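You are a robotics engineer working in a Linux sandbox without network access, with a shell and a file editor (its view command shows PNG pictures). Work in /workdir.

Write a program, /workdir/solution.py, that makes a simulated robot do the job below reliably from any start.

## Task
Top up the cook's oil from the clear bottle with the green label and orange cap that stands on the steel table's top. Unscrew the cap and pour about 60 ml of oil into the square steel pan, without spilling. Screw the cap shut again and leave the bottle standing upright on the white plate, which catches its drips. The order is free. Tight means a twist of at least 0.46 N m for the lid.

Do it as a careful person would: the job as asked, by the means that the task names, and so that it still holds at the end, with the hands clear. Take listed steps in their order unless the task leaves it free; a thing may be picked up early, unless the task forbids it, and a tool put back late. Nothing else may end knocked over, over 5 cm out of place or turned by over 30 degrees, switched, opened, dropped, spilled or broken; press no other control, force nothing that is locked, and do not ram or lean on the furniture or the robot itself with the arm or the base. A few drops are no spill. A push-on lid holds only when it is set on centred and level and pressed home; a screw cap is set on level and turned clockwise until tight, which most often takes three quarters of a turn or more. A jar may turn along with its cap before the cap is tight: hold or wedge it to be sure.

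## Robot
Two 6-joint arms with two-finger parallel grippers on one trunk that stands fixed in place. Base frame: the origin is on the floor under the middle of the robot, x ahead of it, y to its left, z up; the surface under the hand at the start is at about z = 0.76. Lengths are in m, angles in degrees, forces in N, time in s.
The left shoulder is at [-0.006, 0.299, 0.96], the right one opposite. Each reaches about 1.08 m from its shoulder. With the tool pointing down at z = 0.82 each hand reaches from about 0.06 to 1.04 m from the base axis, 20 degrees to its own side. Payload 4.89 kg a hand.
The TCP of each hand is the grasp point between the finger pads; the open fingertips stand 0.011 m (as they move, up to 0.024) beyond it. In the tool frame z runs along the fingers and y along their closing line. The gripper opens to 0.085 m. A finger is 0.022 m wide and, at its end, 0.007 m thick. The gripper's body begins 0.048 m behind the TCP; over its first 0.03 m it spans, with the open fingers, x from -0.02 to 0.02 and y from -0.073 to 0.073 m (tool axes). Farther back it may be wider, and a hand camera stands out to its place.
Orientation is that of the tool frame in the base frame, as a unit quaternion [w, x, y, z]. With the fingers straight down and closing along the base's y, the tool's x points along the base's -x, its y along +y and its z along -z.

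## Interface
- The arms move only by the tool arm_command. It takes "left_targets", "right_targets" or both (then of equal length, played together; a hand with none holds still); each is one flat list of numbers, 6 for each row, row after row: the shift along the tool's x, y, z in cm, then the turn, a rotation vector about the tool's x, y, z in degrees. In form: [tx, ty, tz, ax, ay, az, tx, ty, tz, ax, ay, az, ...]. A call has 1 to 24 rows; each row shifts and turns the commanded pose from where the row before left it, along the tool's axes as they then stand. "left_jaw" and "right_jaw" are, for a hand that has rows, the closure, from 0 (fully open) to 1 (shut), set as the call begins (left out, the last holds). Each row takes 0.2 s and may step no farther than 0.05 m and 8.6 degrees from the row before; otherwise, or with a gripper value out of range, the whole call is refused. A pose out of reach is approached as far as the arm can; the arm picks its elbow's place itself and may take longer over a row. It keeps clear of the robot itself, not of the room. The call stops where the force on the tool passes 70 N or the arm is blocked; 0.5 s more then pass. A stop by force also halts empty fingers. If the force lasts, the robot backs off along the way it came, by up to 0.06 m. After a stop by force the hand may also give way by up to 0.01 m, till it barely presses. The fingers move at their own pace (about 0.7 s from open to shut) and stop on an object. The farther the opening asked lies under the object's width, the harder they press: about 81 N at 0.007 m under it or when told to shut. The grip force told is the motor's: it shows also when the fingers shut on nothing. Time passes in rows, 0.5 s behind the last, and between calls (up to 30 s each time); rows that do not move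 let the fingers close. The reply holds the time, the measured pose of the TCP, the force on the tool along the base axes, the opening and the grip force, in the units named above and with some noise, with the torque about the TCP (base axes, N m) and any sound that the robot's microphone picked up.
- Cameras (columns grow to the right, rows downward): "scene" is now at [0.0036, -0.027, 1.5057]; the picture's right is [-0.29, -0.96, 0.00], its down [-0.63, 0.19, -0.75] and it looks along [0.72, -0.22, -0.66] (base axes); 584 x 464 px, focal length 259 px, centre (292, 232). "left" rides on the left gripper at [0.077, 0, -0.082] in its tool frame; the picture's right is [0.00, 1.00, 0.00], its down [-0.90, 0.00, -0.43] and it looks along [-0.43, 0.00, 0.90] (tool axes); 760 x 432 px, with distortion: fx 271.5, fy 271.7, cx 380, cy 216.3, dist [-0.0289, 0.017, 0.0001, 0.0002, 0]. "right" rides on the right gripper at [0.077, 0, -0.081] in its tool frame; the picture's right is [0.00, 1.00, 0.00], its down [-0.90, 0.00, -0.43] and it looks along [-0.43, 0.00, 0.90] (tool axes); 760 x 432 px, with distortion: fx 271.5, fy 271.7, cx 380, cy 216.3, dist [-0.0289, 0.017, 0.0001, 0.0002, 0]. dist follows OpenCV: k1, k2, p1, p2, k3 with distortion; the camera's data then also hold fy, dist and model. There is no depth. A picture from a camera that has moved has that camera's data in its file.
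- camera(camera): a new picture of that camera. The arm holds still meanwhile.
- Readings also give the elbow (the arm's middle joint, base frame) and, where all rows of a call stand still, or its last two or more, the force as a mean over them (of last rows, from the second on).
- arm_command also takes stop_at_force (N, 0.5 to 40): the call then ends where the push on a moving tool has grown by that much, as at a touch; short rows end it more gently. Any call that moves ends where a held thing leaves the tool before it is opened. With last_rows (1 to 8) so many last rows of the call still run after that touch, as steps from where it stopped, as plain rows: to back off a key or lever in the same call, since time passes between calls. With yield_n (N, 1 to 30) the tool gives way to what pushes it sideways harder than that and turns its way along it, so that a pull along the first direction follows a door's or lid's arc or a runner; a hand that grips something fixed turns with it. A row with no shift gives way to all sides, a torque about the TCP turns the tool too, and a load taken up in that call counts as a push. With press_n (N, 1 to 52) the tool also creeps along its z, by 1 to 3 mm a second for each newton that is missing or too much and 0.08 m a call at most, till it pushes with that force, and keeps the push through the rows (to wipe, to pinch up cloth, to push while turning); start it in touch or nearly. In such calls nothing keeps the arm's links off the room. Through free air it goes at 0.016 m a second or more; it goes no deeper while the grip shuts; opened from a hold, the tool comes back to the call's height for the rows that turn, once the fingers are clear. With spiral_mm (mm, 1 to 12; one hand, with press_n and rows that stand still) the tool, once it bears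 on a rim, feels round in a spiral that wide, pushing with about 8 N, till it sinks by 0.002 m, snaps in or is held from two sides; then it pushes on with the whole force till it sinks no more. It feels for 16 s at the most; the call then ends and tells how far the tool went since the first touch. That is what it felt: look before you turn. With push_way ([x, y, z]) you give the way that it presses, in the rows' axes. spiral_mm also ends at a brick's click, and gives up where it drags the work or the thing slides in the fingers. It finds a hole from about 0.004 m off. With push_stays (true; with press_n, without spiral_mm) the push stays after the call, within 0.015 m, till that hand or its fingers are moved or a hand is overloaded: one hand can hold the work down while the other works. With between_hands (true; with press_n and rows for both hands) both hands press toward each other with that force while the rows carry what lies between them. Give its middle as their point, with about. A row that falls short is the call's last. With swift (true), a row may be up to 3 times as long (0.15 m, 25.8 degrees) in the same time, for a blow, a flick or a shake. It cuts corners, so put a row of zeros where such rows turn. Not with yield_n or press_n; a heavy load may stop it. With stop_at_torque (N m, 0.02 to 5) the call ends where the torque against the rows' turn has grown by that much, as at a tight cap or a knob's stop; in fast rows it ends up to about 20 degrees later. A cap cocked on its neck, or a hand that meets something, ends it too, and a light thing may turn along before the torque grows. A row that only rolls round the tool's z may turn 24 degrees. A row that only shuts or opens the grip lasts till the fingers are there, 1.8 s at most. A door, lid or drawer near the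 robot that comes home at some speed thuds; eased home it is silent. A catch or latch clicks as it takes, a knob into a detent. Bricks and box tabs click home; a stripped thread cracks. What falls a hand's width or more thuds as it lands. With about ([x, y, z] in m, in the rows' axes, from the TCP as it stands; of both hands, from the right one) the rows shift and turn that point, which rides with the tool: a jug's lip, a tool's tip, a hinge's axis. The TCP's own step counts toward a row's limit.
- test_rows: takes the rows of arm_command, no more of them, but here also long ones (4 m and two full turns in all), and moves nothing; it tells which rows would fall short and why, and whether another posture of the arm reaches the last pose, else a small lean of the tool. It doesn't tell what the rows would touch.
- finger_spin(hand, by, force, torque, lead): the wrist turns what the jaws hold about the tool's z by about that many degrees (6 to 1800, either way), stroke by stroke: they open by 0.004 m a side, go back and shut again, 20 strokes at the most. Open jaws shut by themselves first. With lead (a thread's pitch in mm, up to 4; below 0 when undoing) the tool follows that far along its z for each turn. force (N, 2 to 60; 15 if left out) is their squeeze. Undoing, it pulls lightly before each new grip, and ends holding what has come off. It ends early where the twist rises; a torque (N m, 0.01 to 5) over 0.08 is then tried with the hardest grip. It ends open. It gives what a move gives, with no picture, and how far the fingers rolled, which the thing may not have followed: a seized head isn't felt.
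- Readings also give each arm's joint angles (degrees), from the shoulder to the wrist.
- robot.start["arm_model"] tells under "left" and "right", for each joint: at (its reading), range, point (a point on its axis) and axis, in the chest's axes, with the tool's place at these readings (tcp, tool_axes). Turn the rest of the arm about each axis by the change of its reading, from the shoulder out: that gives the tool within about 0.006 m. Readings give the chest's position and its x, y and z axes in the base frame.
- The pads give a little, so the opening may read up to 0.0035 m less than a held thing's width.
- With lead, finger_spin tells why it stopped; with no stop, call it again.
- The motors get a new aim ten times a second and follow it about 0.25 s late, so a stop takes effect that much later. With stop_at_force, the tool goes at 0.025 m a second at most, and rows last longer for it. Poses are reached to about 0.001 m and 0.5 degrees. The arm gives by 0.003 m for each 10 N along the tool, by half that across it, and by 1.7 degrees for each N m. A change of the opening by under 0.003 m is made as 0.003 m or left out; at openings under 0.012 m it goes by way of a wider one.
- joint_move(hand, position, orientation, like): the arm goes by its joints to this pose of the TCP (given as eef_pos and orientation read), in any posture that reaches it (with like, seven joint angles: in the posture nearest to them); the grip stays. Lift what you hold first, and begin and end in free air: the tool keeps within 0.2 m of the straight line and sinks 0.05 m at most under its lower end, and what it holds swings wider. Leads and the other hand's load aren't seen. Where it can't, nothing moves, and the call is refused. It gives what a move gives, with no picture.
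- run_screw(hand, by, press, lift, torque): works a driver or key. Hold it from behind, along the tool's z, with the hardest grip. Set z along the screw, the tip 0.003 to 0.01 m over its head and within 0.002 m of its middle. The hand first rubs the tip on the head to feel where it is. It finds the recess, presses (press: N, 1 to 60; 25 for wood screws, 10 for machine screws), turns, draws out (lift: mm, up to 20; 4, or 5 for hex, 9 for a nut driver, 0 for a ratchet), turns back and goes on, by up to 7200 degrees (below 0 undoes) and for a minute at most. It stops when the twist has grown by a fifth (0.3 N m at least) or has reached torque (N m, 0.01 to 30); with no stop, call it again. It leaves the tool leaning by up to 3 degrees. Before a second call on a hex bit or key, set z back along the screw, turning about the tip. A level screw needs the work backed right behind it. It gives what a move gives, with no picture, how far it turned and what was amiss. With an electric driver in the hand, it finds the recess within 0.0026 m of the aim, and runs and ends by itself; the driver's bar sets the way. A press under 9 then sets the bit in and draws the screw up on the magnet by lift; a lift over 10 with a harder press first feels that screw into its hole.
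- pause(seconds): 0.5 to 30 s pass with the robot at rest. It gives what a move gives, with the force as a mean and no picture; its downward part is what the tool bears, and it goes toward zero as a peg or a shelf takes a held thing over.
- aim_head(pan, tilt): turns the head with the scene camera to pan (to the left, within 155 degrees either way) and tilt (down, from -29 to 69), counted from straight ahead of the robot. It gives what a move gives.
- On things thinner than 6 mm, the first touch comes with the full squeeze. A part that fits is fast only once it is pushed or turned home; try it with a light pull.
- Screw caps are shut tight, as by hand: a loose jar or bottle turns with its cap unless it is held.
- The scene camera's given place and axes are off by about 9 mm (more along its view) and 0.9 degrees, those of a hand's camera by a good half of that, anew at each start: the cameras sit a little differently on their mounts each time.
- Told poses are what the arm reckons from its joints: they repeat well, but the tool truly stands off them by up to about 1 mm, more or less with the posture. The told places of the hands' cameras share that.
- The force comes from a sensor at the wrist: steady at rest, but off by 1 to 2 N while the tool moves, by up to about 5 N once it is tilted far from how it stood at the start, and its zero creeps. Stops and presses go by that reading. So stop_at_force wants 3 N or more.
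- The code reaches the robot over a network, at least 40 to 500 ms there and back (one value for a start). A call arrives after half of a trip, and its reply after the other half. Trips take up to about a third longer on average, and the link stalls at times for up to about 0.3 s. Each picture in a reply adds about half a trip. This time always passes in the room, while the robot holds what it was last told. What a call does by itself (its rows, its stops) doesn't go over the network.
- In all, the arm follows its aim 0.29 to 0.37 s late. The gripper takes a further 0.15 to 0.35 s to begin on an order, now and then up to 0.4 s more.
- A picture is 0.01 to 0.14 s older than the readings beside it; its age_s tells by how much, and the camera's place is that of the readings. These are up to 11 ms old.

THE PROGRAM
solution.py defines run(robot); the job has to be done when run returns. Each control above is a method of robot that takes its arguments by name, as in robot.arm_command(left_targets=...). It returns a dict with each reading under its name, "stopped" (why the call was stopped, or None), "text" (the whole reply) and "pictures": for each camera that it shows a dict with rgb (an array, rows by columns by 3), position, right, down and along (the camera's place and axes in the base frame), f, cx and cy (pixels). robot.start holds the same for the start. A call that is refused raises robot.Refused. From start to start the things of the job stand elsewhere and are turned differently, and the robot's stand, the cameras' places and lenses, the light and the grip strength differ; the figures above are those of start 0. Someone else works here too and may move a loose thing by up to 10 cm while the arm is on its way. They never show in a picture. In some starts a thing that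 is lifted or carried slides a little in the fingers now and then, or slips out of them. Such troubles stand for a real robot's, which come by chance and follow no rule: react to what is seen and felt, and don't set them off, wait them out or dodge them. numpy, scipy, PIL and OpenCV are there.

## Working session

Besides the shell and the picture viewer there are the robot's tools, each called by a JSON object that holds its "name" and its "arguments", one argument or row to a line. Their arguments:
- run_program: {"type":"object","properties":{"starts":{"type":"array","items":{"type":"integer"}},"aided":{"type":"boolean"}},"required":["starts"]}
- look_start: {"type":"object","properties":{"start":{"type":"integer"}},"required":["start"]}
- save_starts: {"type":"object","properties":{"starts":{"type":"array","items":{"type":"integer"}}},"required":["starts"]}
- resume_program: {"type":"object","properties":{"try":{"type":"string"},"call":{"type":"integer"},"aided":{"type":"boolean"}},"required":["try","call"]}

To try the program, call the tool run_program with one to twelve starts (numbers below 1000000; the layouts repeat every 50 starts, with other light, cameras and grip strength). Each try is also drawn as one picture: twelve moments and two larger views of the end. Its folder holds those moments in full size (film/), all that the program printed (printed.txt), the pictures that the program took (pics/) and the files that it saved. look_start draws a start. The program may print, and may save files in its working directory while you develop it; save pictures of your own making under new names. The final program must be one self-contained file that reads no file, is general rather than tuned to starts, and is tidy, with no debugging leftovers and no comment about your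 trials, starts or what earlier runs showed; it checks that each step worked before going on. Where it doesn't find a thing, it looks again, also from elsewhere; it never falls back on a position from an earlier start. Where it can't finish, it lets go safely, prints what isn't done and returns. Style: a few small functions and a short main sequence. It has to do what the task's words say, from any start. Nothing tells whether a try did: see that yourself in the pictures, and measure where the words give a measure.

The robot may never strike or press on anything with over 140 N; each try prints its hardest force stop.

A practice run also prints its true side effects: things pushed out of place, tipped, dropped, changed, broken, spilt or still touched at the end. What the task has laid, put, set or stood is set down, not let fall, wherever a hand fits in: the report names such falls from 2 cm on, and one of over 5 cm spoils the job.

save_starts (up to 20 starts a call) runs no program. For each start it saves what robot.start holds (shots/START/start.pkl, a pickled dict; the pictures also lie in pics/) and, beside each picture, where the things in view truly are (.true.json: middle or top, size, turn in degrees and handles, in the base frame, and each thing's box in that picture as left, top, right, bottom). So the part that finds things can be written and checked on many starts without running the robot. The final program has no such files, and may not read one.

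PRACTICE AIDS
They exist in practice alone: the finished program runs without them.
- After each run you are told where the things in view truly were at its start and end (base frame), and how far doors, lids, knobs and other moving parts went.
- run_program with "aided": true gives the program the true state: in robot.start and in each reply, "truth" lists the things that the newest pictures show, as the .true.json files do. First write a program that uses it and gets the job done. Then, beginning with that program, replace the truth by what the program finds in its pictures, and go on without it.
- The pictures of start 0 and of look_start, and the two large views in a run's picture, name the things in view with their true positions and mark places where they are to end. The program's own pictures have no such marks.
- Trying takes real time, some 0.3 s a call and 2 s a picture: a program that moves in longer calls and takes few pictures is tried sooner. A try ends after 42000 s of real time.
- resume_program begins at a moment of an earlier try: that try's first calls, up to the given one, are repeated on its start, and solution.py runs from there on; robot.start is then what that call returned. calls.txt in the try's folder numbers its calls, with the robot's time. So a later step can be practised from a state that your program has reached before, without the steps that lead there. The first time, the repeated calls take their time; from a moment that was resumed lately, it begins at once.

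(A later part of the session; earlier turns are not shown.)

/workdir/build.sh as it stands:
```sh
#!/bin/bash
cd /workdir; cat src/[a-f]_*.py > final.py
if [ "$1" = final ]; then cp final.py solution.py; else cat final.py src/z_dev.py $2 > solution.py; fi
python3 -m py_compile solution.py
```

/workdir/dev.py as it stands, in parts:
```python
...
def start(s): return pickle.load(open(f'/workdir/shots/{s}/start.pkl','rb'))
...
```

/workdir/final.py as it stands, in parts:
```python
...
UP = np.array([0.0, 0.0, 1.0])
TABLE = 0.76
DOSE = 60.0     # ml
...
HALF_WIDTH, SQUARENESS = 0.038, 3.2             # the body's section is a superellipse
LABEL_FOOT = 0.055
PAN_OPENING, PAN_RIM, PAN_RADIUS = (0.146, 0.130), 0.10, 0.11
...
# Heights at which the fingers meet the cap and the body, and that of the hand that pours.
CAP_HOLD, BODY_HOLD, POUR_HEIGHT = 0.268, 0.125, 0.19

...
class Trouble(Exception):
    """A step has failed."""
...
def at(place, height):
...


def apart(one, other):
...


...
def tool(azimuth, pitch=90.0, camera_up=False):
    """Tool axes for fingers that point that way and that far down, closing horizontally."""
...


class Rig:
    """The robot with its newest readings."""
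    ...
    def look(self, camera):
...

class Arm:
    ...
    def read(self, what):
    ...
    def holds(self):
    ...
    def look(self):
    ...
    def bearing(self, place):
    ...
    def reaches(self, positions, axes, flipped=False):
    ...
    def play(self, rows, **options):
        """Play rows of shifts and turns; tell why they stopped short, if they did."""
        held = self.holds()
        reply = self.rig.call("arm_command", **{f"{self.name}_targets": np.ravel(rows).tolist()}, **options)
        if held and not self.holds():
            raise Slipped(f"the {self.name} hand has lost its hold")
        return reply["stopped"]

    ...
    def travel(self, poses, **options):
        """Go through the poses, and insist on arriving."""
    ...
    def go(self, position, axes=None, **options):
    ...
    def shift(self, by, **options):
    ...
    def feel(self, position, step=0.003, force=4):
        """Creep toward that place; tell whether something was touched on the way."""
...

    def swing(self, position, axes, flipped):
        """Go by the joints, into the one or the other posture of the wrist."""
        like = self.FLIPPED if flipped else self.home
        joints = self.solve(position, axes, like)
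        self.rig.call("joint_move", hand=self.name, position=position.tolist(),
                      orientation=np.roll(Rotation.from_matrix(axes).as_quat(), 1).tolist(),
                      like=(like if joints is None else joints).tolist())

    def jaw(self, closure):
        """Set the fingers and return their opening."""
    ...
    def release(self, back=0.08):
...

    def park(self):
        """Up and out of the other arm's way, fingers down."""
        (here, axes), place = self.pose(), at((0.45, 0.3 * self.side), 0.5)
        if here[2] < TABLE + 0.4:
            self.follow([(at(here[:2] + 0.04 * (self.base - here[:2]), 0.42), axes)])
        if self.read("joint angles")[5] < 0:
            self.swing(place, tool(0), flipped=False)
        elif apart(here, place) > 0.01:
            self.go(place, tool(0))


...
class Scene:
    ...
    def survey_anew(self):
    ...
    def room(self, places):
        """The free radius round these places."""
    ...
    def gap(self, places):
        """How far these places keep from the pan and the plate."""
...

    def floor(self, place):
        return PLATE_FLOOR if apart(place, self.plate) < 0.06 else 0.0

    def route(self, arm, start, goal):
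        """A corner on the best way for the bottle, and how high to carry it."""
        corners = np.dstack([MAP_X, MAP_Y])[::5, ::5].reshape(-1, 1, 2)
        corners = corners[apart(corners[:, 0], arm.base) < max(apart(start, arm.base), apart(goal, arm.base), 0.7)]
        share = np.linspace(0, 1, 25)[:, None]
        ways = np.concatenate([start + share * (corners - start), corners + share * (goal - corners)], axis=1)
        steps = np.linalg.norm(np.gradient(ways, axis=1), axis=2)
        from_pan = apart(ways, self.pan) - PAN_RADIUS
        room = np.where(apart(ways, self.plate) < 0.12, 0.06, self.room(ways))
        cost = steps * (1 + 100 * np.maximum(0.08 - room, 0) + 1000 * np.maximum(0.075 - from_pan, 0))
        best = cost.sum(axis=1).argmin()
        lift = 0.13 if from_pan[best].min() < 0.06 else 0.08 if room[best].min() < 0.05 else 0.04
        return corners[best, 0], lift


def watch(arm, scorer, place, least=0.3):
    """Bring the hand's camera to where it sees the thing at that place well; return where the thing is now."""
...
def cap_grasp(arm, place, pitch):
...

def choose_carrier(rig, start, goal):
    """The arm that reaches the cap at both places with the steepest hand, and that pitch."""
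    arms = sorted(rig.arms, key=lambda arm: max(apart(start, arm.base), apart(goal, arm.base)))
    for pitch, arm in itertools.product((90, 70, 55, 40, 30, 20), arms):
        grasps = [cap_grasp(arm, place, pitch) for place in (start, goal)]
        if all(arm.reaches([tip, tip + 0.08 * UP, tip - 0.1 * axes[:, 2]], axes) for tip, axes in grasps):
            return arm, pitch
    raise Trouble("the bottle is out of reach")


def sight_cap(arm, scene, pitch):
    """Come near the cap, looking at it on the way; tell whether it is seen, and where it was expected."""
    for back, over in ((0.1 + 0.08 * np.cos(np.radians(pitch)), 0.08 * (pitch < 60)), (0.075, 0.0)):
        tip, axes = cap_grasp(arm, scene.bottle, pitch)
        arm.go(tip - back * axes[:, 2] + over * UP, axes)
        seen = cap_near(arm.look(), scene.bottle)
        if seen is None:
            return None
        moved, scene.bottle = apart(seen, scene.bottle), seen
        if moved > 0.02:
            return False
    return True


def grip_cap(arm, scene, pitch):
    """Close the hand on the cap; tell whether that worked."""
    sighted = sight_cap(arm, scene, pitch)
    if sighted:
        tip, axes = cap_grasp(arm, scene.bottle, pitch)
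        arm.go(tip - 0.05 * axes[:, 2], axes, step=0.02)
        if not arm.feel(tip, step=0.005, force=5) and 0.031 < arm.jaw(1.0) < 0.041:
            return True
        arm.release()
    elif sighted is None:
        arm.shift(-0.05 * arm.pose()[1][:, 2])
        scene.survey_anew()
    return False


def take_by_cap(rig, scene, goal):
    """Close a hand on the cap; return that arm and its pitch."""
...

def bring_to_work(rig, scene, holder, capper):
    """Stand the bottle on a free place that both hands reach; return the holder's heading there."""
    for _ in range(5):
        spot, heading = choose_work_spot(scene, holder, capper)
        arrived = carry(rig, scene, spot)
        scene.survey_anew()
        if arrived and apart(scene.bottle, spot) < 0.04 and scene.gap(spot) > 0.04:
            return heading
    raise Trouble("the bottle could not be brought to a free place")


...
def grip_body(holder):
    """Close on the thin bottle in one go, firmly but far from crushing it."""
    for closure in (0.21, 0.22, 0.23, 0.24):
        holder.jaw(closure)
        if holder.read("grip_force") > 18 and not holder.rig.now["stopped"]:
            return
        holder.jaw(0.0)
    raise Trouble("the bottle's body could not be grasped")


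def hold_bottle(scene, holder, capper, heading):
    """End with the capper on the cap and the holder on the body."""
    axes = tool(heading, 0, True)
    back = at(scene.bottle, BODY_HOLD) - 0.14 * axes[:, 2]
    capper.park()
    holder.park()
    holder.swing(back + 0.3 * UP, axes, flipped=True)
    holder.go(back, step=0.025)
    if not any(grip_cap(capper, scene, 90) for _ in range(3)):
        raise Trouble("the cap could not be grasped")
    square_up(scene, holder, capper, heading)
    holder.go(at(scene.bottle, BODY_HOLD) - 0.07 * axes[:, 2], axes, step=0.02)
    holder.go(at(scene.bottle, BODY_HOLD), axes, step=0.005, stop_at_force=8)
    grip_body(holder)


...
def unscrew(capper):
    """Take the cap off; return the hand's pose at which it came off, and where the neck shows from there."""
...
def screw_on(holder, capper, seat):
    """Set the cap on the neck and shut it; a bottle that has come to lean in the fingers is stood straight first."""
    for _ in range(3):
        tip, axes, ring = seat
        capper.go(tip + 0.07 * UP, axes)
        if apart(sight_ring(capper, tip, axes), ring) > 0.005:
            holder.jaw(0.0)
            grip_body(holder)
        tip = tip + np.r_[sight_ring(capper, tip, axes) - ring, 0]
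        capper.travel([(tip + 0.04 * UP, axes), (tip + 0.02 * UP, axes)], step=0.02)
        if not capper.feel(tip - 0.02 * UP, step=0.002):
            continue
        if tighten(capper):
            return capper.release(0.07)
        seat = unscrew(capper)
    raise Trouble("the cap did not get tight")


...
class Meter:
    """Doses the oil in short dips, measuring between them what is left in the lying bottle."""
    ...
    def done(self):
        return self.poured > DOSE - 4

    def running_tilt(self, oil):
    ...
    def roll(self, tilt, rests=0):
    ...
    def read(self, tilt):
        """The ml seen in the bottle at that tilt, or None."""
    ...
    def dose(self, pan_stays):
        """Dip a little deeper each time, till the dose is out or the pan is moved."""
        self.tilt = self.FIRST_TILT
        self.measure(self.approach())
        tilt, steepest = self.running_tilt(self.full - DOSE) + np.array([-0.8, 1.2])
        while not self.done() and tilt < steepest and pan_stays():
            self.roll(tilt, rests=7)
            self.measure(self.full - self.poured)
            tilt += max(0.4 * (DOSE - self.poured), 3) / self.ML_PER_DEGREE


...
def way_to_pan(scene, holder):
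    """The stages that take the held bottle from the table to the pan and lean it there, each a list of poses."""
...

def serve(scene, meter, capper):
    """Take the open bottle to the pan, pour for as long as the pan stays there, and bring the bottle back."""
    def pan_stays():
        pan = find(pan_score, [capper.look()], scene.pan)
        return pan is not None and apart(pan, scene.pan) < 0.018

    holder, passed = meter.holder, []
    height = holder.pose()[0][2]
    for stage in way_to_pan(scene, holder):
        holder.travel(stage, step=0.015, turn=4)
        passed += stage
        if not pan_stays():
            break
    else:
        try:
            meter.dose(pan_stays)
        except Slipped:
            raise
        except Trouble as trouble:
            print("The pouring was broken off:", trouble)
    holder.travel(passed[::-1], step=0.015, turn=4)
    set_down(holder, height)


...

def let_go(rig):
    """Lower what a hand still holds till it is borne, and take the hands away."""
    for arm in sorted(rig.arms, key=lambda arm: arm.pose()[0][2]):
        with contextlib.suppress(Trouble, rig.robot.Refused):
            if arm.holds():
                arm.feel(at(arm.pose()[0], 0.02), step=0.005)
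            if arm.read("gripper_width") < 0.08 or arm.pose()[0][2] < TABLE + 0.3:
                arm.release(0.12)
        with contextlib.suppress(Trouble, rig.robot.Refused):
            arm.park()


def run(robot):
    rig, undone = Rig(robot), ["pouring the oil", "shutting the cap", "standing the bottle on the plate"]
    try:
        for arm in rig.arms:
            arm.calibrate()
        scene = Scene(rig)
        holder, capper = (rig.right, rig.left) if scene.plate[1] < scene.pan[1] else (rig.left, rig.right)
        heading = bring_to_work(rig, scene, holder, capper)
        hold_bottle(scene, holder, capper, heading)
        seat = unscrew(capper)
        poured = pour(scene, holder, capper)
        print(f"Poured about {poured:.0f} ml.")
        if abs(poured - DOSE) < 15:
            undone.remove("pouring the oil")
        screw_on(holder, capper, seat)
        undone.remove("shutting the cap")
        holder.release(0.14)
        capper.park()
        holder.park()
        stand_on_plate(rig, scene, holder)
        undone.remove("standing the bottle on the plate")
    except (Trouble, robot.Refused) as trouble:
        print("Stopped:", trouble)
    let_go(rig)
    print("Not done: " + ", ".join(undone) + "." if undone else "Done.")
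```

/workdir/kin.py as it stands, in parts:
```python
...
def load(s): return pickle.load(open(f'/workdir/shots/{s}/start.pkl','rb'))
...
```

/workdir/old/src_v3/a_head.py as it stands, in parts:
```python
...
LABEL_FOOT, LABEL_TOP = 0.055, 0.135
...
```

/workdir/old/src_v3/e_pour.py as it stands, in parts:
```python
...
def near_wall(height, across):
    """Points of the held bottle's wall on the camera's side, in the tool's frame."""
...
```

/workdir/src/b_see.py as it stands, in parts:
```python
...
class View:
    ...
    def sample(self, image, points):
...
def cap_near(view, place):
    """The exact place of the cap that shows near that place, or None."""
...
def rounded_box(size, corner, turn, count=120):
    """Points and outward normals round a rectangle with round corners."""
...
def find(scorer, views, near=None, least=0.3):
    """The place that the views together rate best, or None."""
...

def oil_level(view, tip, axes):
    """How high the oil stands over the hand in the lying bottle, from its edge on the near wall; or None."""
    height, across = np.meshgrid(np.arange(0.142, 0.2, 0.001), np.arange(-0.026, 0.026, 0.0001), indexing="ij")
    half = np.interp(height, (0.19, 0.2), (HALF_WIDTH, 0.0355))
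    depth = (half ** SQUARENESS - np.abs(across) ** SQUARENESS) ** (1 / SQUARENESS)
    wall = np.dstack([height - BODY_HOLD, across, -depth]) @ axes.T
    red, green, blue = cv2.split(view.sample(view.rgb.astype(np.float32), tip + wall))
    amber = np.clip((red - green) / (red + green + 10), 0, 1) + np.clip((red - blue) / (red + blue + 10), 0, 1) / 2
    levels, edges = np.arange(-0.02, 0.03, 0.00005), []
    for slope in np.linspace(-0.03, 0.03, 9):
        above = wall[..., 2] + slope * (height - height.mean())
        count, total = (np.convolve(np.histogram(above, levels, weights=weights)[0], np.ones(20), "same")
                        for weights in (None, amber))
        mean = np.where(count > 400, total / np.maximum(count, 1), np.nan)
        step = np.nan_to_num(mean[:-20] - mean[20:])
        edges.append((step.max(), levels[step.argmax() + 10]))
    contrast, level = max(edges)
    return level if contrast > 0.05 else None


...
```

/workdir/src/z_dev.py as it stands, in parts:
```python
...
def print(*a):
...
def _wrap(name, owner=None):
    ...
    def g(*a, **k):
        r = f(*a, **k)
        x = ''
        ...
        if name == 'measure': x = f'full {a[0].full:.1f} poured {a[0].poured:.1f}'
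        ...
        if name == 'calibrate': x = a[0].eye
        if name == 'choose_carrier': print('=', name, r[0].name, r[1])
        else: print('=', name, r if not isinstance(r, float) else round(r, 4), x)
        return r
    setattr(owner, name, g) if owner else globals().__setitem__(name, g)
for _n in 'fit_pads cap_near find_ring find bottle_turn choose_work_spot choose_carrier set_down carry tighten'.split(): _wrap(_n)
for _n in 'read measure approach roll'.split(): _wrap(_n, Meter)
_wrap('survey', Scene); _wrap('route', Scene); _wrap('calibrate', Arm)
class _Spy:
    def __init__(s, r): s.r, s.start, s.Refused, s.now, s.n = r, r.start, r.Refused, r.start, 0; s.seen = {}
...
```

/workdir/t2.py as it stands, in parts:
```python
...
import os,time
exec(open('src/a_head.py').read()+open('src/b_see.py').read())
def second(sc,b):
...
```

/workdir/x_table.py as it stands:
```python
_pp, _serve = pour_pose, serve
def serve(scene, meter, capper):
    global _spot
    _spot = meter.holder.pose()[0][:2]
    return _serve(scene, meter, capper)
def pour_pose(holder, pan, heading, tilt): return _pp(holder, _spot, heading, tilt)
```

```bash
cd /workdir; python3 - <<'E'
def edit(p,*pairs):
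    s=open(p).read()
    for a,b in pairs:
        if isinstance(a,tuple):
            i=s.index(a[0]); j=s.index(a[1],i) if a[1] else len(s); s=s[:i]+b+s[j:]
        else:
            assert s.count(a)==1,(p,a,s.count(a)); s=s.replace(a,b)
    open(p,'w').write(s)
open('ed.py','w').write('''def edit(p,*pairs):
    s=open(p).read()
    for a,b in pairs:
        if isinstance(a,tuple):
            i=s.index(a[0]); j=s.index(a[1],i) if a[1] else len(s); s=s[:i]+b+s[j:]
        else:
            assert s.count(a)==1,(p,a,s.count(a)); s=s.replace(a,b)
    open(p,'w').write(s)
''')
edit('src/a_head.py',('LABEL_FOOT = 0.055','LABEL_FOOT, LABEL_TOP = 0.055, 0.133'),('0.268, 0.125, 0.19','0.268, 0.115, 0.19'))
edit('src/b_see.py',(('def oil_level',None),'''def near_wall(view, tip, axes, along):
    """Points on the held bottle's near wall at these distances along it from the hand, and their colours."""
    along, across = np.meshgrid(along, np.arange(-0.026, 0.026, 0.0001), indexing="ij")
    depth = (HALF_WIDTH ** SQUARENESS - np.abs(across) ** SQUARENESS) ** (1 / SQUARENESS)
    wall = np.dstack([along, across, -depth]) @ axes.T
    return wall, cv2.split(view.sample(view.rgb.astype(np.float32), tip + wall))


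def hold_height(view, tip, axes):
    """How high up the bottle the fingers are, by the label's upper edge; None if it has slid far."""
    along = np.arange(0.002, 0.035, 0.0002)
    _, (red, green, _) = near_wall(view, tip, axes, along)
    greenness = cv2.blur(np.tanh(8 * (green - red) / (green + red + 20)), (1, 12)).mean(axis=1)
    step = greenness[:-12] - greenness[12:]
    hold = LABEL_TOP - along[step.argmax() + 6]
    return hold if step.max() > 0.3 and hold < BODY_HOLD + 0.012 else None


def oil_level(view, tip, axes):
    """How high the oil stands over the hand in the lying bottle, from its edge on the near wall; or None."""
    along = np.arange(0.026, 0.075, 0.001)
    wall, (red, green, blue) = near_wall(view, tip, axes, along)
    amber = np.clip((red - green) / (red + green + 10), 0, 1) + np.clip((red - blue) / (red + blue + 10), 0, 1) / 2
    levels, edges = np.arange(-0.02, 0.03, 0.00005), []
    for slope in np.linspace(-0.03, 0.03, 9):
        above = wall[..., 2] + slope * (along - along.mean())[:, None]
        count, total = (np.convolve(np.histogram(above, levels, weights=weights)[0], np.ones(20), "same")
                        for weights in (None, amber))
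        mean = np.where(count > 330, total / np.maximum(count, 1), np.nan)
        step = np.nan_to_num(mean[:-20] - mean[20:])
        edges.append((step.max(), levels[step.argmax() + 10]))
    contrast, level = max(edges)
    return level if contrast > 0.05 else None


def oil_volume(view, tip, axes):
    """The ml in the lying bottle, taken as a cylinder; or None."""
    level, hold = oil_level(view, tip, axes), hold_height(view, tip, axes)
    if level is None or hold is None:
        return None
    radius, stations = 0.0425, np.linspace(-0.005, 0.245, 50) - hold
    depth = np.clip((level - stations * axes[2, 0]) / radius, -1, 1)
    return 1e6 * np.ptp(stations) * radius ** 2 * np.mean(np.arccos(-depth) + depth * np.sqrt(1 - depth ** 2))
'''))
edit('src/c_arm.py',
('        if held and not self.holds():\n','        if held and (not self.holds() or "left the tool" in (reply["stopped"] or "")):\n'),
('    def swing(self','''    def touch_down(self, lowest):
        """Sink till what the hand holds is borne; return the height at which it touched, or None."""
        (x, y, _), load = self.pose()[0], self.read("force")[2]
        for _ in range(8):
            if not self.feel(np.array([x, y, lowest])):
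                break
            touch = self.pose()[0]
            self.go(touch - 0.002 * UP)
            if self.read("force")[2] > load + 3:
                return touch[2]
        return None

    def swing(self'''),
('    def floor(self','''    def free_place(self):
        """The roomiest place a hand's length from the bottle."""
        places = self.bottle + 0.15 * rounded_box((2, 2), 1, 0, 24)[0]
        return places[np.minimum(self.room(places), self.gap(places)).argmax()]

    def floor(self''') if 'def floor' in open('src/c_arm.py').read() else ('    def park(self','    def park(self'))
edit('src/d_job.py',
('    def floor(self','''    def free_place(self):
        """The roomiest place a hand's length from the bottle."""
        places = self.bottle + 0.15 * rounded_box((2, 2), 1, 0, 24)[0]
        return places[np.minimum(self.room(places), self.gap(places)).argmax()]

    def floor(self'''),
('0.05 else 0.04\n','0.05 else 0.045\n'),
(('def choose_carrier','def bring_to_work'),'''def choose_carrier(rig, start, goal):
    """The arm that reaches the cap at both places with the steepest hand, and that pitch; or None."""
    arms = sorted(rig.arms, key=lambda arm: max(apart(start, arm.base), apart(goal, arm.base)))
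    for pitch, arm in itertools.product((90, 70, 55, 40, 30, 20, 10), arms):
        grasps = [cap_grasp(arm, place, pitch) for place in (start, goal)]
        if all(arm.reaches([tip, tip + 0.08 * UP, tip - 0.1 * axes[:, 2]], axes) for tip, axes in grasps):
            return arm, pitch
    return None


def sight_cap(arm, scene, pitch):
    """Come near the cap, looking at it on the way; tell whether it is where it was expected, or None if unseen."""
    far, near = (0.1 + 0.08 * np.cos(np.radians(pitch)), 0.08 * (pitch < 60)), (0.075, max(0.14 - pitch / 390, 0))
    for back, over in (far, near):
        tip, axes = cap_grasp(arm, scene.bottle, pitch)
        arm.go(tip - back * axes[:, 2] + over * UP, axes)
        seen = cap_near(arm.look(), scene.bottle)
        if seen is None:
            return None
        moved, scene.bottle = apart(seen, scene.bottle), seen
        if moved > 0.02:
            return False
    return True


def grip_cap(arm, scene, pitch):
    """Close the hand on the cap; tell whether that worked."""
    sighted = sight_cap(arm, scene, pitch)
    if sighted:
        tip, axes = cap_grasp(arm, scene.bottle, pitch)
        arm.go(tip - 0.05 * axes[:, 2], axes, step=0.02)
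        if not arm.feel(tip, step=0.005, force=5) and 0.031 < arm.jaw(1.0) < 0.041:
            return True
        arm.release()
    elif sighted is None:
        arm.shift(-0.05 * arm.pose()[1][:, 2])
        scene.survey_anew()
    return False


def take_by_cap(rig, scene, goal):
    """Close a hand on the cap; return that arm and its pitch."""
    for _ in range(6):
        if (choice := choose_carrier(rig, scene.bottle, goal)) is None:
            scene.survey_anew()
            continue
        arm, pitch = choice
        (rig.left if arm is rig.right else rig.right).park()
        if grip_cap(arm, scene, pitch):
            return arm, pitch
    raise Trouble("the cap could not be reached and grasped")


def set_down(arm, height):
    """Lower the bottle till it is borne; tell whether that was with the hand at the expected height."""
    if (touch := arm.touch_down(height - 0.015)) is None:
        raise Trouble("nothing bears the bottle")
    return abs(touch - height) < 0.003


def carry(rig, scene, goal):
    """Stand the bottle at the goal, or back where it was if the ground there feels wrong; tell which."""
    arm, pitch = take_by_cap(rig, scene, goal)
    corner, lift = scene.route(arm, scene.bottle, goal)
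    way = [(tip + lift * UP, axes) for tip, axes in (cap_grasp(arm, p, pitch) for p in (scene.bottle, corner, goal))]
    height, arrived = arm.pose()[0][2], False
    try:
        arm.go(*way[0], step=0.015)
        arm.travel(way[1:], step=0.02, turn=4)
        arrived = set_down(arm, height + scene.floor(goal) - scene.floor(scene.bottle))
        if not arrived:
            arm.go(*way[-1], step=0.015)
            arm.travel(way[-2::-1], step=0.02, turn=4)
            set_down(arm, height)
    except Slipped:
        if arm.holds():
            set_down(arm, height)
    arm.release()
    return arrived


'''),
('def hold_bottle','''def take_again(holder):
    """Let the upright bottle stand free, and take it at the usual height."""
    if holder.holds():
        set_down(holder, TABLE + BODY_HOLD)
    holder.jaw(0.0)
    holder.go(at(holder.pose()[0], BODY_HOLD), step=0.005, stop_at_force=8)
    grip_body(holder)


def hold_bottle'''),
('''            holder.jaw(0.0)
            grip_body(holder)
        tip =''','''            take_again(holder)
        tip ='''),
('        if not capper.feel(tip - 0.02 * UP, step=0.002):\n','        if capper.touch_down(tip[2] - 0.02) is None:\n'))
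edit('src/e_pour.py',
('DOSE - 4\n','DOSE - 2\n'),
('''            self.roll(tilt, rests=7)
''','''            self.roll(tilt, rests=int(np.clip((DOSE - self.poured) / 2 - 2, 0, 7)))
'''),
(('def serve',None),'''def bear(holder, poses, tries=3):
    """Carry the open bottle through the poses; if it slips out while upright, take it up again."""
    for pose in poses:
        try:
            holder.go(*pose, step=0.015, turn=4)
        except Slipped:
            tip, axes = holder.pose()
            if axes[2, 0] < 0.99 or not tries:
                raise
            take_again(holder)
            bear(holder, [(tip, axes), pose], tries - 1)


def serve(scene, meter, capper):
    """Take the open bottle to the pan, pour for as long as both stay in place, and bring the bottle back."""
    def pan_stays():
        pan = find(pan_score, [capper.look()], scene.pan)
        return pan is not None and apart(pan, scene.pan) < 0.018

    holder, passed = meter.holder, []
    for stage in way_to_pan(scene, holder):
        bear(holder, stage)
        passed += stage
        if hold_height(holder.look(), *holder.pose()) is None or not pan_stays():
            break
    else:
        try:
            meter.dose(pan_stays)
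        except Slipped:
            raise
        except Trouble as trouble:
            print("The pouring was broken off:", trouble)
    bear(holder, passed[::-1])
    set_down(holder, TABLE + BODY_HOLD)


def pour(scene, holder, capper):
    """Pour while the capper watches the pan; return the ml poured."""
    meter = Meter(holder)
    for _ in range(5):
        scene.pan = watch(capper, pan_score, scene.pan)
        serve(scene, meter, capper)
        if meter.done():
            break
        take_again(holder)
    return meter.poured
'''))
edit('src/f_main.py',
(('def let_go','def run'),'''def let_go(rig, place_for_cap):
    """Lower what a hand still holds till it is borne, the loose cap at that place, and take the hands away."""
    for arm in sorted(rig.arms, key=lambda arm: arm.pose()[0][2]):
        with contextlib.suppress(Trouble, rig.robot.Refused):
            if arm.holds() and place_for_cap is not None and arm.read("gripper_width") < 0.05:
                arm.park()
                arm.go(at(place_for_cap, 0.42), tool(arm.bearing(place_for_cap)))
            if arm.holds():
                arm.touch_down(TABLE)
            if arm.read("gripper_width") < 0.08 or arm.pose()[0][2] < TABLE + 0.3:
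                arm.release(0.12)
        with contextlib.suppress(Trouble, rig.robot.Refused):
            arm.park()


'''),
('''    rig, undone = Rig(robot), [''','''    rig, place_for_cap = Rig(robot), None
    undone = ['''),
('        seat = unscrew(capper)\n','        place_for_cap = scene.free_place()\n        seat = unscrew(capper)\n'),
('        undone.remove("shutting the cap")\n','        place_for_cap = None\n        undone.remove("shutting the cap")\n'),
('    let_go(rig)\n','    let_go(rig, place_for_cap)\n'))
edit('src/z_dev.py',("print('=', name, r[0].name, r[1])","print('=', name, r and (r[0].name, r[1]))"),("set_down carry tighten'","set_down carry tighten take_again'"),
("_wrap('survey', Scene)","_wrap('touch_down', Arm); _wrap('survey', Scene)"),
("class _Spy:","""_hh = hold_height
def hold_height(*a):
    r = _hh(*a)
    if _sys._getframe(1).f_code.co_name == 'serve': print('= hold', r)
    return r
class _Spy:"""))
E
./build.sh dev x_table.py; grep -n "def free_place" src/*; python3 - <<'E'
import sys; sys.argv=['x']
exec(open('/workdir/final.py').read())
import pickle
S=pickle.load(open('/workdir/shots/3/start.pkl','rb'))
class R: start=S
rig=Rig(R)
for y in (0.1,0.0,-0.05,-0.2):
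    print(y,[(x,(lambda c:c and (c[0].name[0],c[1]))(choose_carrier(rig,np.array([x,y]),np.array([0.62,-0.1])))) for x in (0.98,1.0,1.02,1.03,1.04,1.05,1.06,1.08)])
E
```

```text
src/d_job.py:39:    def free_place(self):
0.1 [(0.98, ('l', 55)), (1.0, ('l', 40)), (1.02, ('l', 40)), (1.03, ('l', 40)), (1.04, ('l', 40)), (1.05, ('l', 40)), (1.06, ('l', 30)), (1.08, ('l', 20))]
0.0 [(0.98, ('r', 40)), (1.0, ('r', 40)), (1.02, ('r', 30)), (1.03, ('r', 30)), (1.04, ('r', 20)), (1.05, None), (1.06, None), (1.08, None)]
-0.05 [(0.98, ('r', 40)), (1.0, ('r', 40)), (1.02, ('r', 40)), (1.03, ('r', 40)), (1.04, ('r', 30)), (1.05, ('r', 30)), (1.06, ('r', 20)), (1.08, None)]
-0.2 [(0.98, ('r', 55)), (1.0, ('r', 55)), (1.02, ('r', 55)), (1.03, ('r', 40)), (1.04, ('r', 40)), (1.05, ('r', 40)), (1.06, ('r', 40)), (1.08, ('r', 30))]
```

```bash
cd /workdir; sed -i 's/(90, 70, 55, 40, 30, 20, 10)/(90, 70, 55, 40, 30, 20)/' src/d_job.py; ./build.sh dev x_table.py
```

```text
(no output)
```

{"name": "run_program", "arguments": {
  "starts": [73,74,75,50,58,78],
  "aided": true
}}

```text
start 73: the program ran to its end; ended at 354 s after 247 calls; force stops 0; side effects: spilled 62 ml or g; something was spilt; picture: runs/019_start73/film.png
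truly, at the start (base frame, m): vegetable oil bottle middle [1.014, -0.022, 0.896], turned -52.0 degrees; square steel pan middle [0.79, 0.076, 0.81], turned -124.0 degrees; used plate middle [0.663, -0.388, 0.77], turned -72.0 degrees; egg middle [0.454, 0.162, 0.856], turned 1.0 degrees; egg middle [0.483, 0.221, 0.84], turned -20.0 degrees
truly, at the end (base frame, m): vegetable oil bottle middle [0.668, -0.393, 0.903], turned -77.0 degrees; square steel pan middle [0.79, 0.076, 0.81], turned -124.0 degrees; used plate middle [0.663, -0.388, 0.77], turned -72.0 degrees; lid middle [0.668, -0.393, 1.034], turned 108.0 degrees; egg middle [0.454, 0.162, 0.856], turned 1.0 degrees; egg middle [0.483, 0.221, 0.84], turned -20.0 degrees; egg middle [0.472, 0.283, 0.826], turned 90.0 degrees; egg middle [0.56, 0.32, 0.838], turned -32.0 degrees; egg middle [0.508, 0.309, 0.827], turned 163.0 degrees; egg middle [0.449, 0.24, 0.823], turned -55.0 degrees; egg middle [0.515, 0.259, 0.82], turned -18.0 degrees
Poured about 61 ml.
Done.

start 74: the program ran to its end; ended at 258 s after 125 calls; force stops 0; side effects: none; picture: runs/019_start74/film.png
truly, at the start (base frame, m): vegetable oil bottle middle [0.945, -0.193, 0.896], turned 64.0 degrees; square steel pan middle [0.79, 0.076, 0.81], turned -124.0 degrees; used plate middle [0.688, -0.353, 0.77], turned 24.0 degrees; egg middle [0.454, 0.162, 0.856], turned 1.0 degrees; egg middle [0.474, 0.143, 0.82], turned -7.0 degrees; egg middle [0.483, 0.221, 0.84], turned -20.0 degrees; egg middle [0.449, 0.188, 0.817], turned 36.0 degrees; egg middle [0.512, 0.194, 0.82], turned 135.0 degrees; egg middle [0.449, 0.24, 0.823], turned -55.0 degrees; steel basin middle [0.553, 0.211, 0.822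], turned -90.0 degrees; egg middle [0.502, 0.131, 0.785], turned -166.0 degrees; egg middle [0.515, 0.259, 0.82], turned -18.0 degrees; egg middle [0.549, 0.131, 0.785], turned 173.0 degrees; egg middle [0.481, 0.178, 0.785], turned 104.0 degrees; egg middle [0.472, 0.283, 0.826], turned 90.0 degrees; egg middle [0.529, 0.173, 0.785], turned 149.0 degrees
truly, at the end (base frame, m): vegetable oil bottle middle [0.609, -0.128, 0.896], turned 49.0 degrees; square steel pan middle [0.79, 0.076, 0.81], turned -124.0 degrees; used plate middle [0.688, -0.353, 0.77], turned 24.0 degrees; egg middle [0.454, 0.162, 0.856], turned 1.0 degrees; egg middle [0.483, 0.221, 0.84], turned -20.0 degrees; egg middle [0.472, 0.283, 0.826], turned 90.0 degrees; egg middle [0.56, 0.32, 0.838], turned -32.0 degrees; egg middle [0.508, 0.309, 0.827], turned 163.0 degrees; egg middle [0.449, 0.24, 0.823], turned -55.0 degrees; egg middle [0.515, 0.259, 0.82], turned -18.0 degrees
  SLID right vegetable oil bottle [0.0228 0.0007 0.0013] [-0.0582  0.0001 -0.0037]
Stopped: nothing bears the bottle
Not done: pouring the oil, shutting the cap, standing the bottle on the plate.

start 75: the program ran to its end; ended at 349 s after 261 calls; force stops 0; side effects: spilled 61 ml or g; something was spilt; picture: runs/019_start75/film.png
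truly, at the start (base frame, m): vegetable oil bottle middle [1.014, -0.09, 0.896], turned 35.0 degrees; square steel pan middle [0.89, 0.126, 0.81], turned -124.0 degrees; used plate middle [0.778, -0.316, 0.77], turned 112.0 degrees; egg middle [0.554, 0.212, 0.856], turned 1.0 degrees; egg middle [0.574, 0.193, 0.82], turned -7.0 degrees; egg middle [0.583, 0.271, 0.84], turned -20.0 degrees; egg middle [0.549, 0.238, 0.817], turned 36.0 degrees; egg middle [0.549, 0.29, 0.823], turned -55.0 degrees; egg middle [0.612, 0.244, 0.82], turned 135.0 degrees; egg middle [0.602, 0.181, 0.785], turned -166.0 degrees; egg middle [0.572, 0.333, 0.826], turned 90.0 degrees; egg middle [0.56, 0.269, 0.785], turned -13.0 degrees; egg middle [0.615, 0.309, 0.82], turned -18.0 degrees; steel basin middle [0.653, 0.261, 0.822], turned -90.0 degrees; egg middle [0.649, 0.181, 0.785], turned 173.0 degrees; egg middle [0.629, 0.223, 0.785], turned 149.0 degrees
truly, at the end (base frame, m): vegetable oil bottle middle [0.782, -0.316, 0.903], turned 19.0 degrees; square steel pan middle [0.89, 0.126, 0.81], turned -124.0 degrees; used plate middle [0.778, -0.316, 0.77], turned 112.0 degrees; lid middle [0.782, -0.316, 1.034], turned 84.0 degrees; egg middle [0.554, 0.212, 0.856], turned 1.0 degrees; egg middle [0.583, 0.271, 0.84], turned -20.0 degrees; egg middle [0.549, 0.29, 0.823], turned -55.0 degrees
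Poured about 61 ml.
Done.

start 50: the program ran to its end; ended at 373 s after 212 calls; force stops 0; side effects: spilled 58 ml or g; something was spilt; picture: runs/019_start50/film.png
truly, at the start (base frame, m): vegetable oil bottle middle [0.864, -0.202, 0.896], turned -8.0 degrees; square steel pan middle [0.79, 0.076, 0.81], turned -124.0 degrees; used plate middle [0.681, -0.441, 0.77], turned -95.0 degrees; egg middle [0.454, 0.162, 0.856], turned 1.0 degrees; egg middle [0.474, 0.143, 0.82], turned -7.0 degrees; egg middle [0.483, 0.221, 0.84], turned -20.0 degrees; egg middle [0.449, 0.188, 0.817], turned 36.0 degrees; egg middle [0.512, 0.194, 0.82], turned 135.0 degrees; egg middle [0.502, 0.131, 0.785], turned -166.0 degrees; egg middle [0.449, 0.24, 0.823], turned -55.0 degrees; egg middle [0.549, 0.131, 0.785], turned 173.0 degrees; steel basin middle [0.554, 0.211, 0.822], turned -90.0 degrees; egg middle [0.481, 0.178, 0.785], turned 104.0 degrees; egg middle [0.591, 0.119, 0.785], turned 87.0 degrees; egg middle [0.529, 0.173, 0.785], turned 149.0 degrees; egg middle [0.515, 0.259, 0.82], turned -18.0 degrees
truly, at the end (base frame, m): vegetable oil bottle middle [0.68, -0.438, 0.903], turned 11.0 degrees; square steel pan middle [0.79, 0.076, 0.81], turned -124.0 degrees; used plate middle [0.681, -0.441, 0.77], turned -95.0 degrees; lid middle [0.68, -0.438, 1.034], turned 41.0 degrees; egg middle [0.454, 0.162, 0.856], turned 1.0 degrees; egg middle [0.483, 0.221, 0.84], turned -20.0 degrees; egg middle [0.472, 0.283, 0.826], turned 90.0 degrees; egg middle [0.56, 0.32, 0.838], turned -32.0 degrees; egg middle [0.508, 0.309, 0.827], turned 163.0 degrees; egg middle [0.449, 0.24, 0.823], turned -55.0 degrees; egg middle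 [0.515, 0.259, 0.82], turned -18.0 degrees
Poured about 62 ml.
Done.

start 58: the program ran to its end; ended at 420 s after 252 calls; force stops 0; side effects: spilled 64 ml or g; something was spilt; picture: runs/019_start58/film.png
truly, at the start (base frame, m): vegetable oil bottle middle [0.267, -0.137, 0.896], turned 91.0 degrees; square steel pan middle [0.56, -0.226, 0.81], turned 56.0 degrees; used plate middle [0.645, 0.185, 0.77], turned -84.0 degrees; lid middle [0.267, -0.137, 1.027], turned 91.0 degrees; fried dough scrap middle [0.666, -0.481, 0.798], turned 90.0 degrees; steel spoon middle [0.454, -0.388, 0.767], turned 27.0 degrees; egg middle [0.744, -0.456, 0.823], turned -25.0 degrees; small white bowl middle [0.39, -0.319, 0.791], turned 90.0 degrees; lid middle [0.275, 0.025, 0.818], turned 98.0 degrees; big-blistered roti middle [0.523, -0.632, 0.804]; dough ball middle [0.379, 0.195, 0.781]; egg middle [0.79, -0.47, 0.838], turned 148.0 degrees; egg middle [0.721, -0.433, 0.791], turned 129.0 degrees
truly, at the end (base frame, m): vegetable oil bottle middle [0.647, 0.186, 0.903], turned 50.0 degrees; square steel pan middle [0.56, -0.226, 0.81], turned 56.0 degrees; used plate middle [0.645, 0.185, 0.77], turned -84.0 degrees; lid middle [0.647, 0.186, 1.034], turned 117.0 degrees
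Poured about 65 ml.
Done.

start 78: the program ran to its end; ended at 370 s after 216 calls; force stops 0; side effects: spilled 59 ml or g; something was spilt; picture: runs/019_start78/film.png
truly, at the start (base frame, m): vegetable oil bottle middle [0.965, -0.12, 0.896], turned 99.0 degrees; square steel pan middle [0.84, 0.076, 0.81], turned -124.0 degrees; used plate middle [0.729, -0.34, 0.77], turned 88.0 degrees; egg middle [0.504, 0.162, 0.856], turned 1.0 degrees; egg middle [0.533, 0.221, 0.84], turned -20.0 degrees; egg middle [0.562, 0.194, 0.82], turned 135.0 degrees; egg middle [0.499, 0.24, 0.823], turned -55.0 degrees; egg middle [0.524, 0.143, 0.82], turned -7.0 degrees; egg middle [0.499, 0.188, 0.817], turned 36.0 degrees; egg middle [0.522, 0.283, 0.826], turned 90.0 degrees; egg middle [0.565, 0.259, 0.82], turned -18.0 degrees; egg middle [0.558, 0.309, 0.827], turned 163.0 degrees; steel basin middle [0.603, 0.211, 0.822], turned -90.0 degrees; egg middle [0.61, 0.32, 0.838], turned -32.0 degrees; egg middle [0.61, 0.279, 0.822], turned 93.0 degrees; egg middle [0.531, 0.178, 0.785], turned 104.0 degrees
truly, at the end (base frame, m): vegetable oil bottle middle [0.73, -0.338, 0.903], turned 109.0 degrees; square steel pan middle [0.84, 0.076, 0.81], turned -124.0 degrees; used plate middle [0.729, -0.34, 0.77], turned 88.0 degrees; lid middle [0.73, -0.338, 1.034], turned 148.0 degrees; egg middle [0.504, 0.162, 0.856], turned 1.0 degrees; egg middle [0.533, 0.221, 0.84], turned -20.0 degrees; egg middle [0.522, 0.283, 0.826], turned 90.0 degrees; egg middle [0.499, 0.24, 0.823], turned -55.0 degrees; egg middle [0.558, 0.309, 0.827], turned 163.0 degrees
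Poured about 60 ml.
Done.
```

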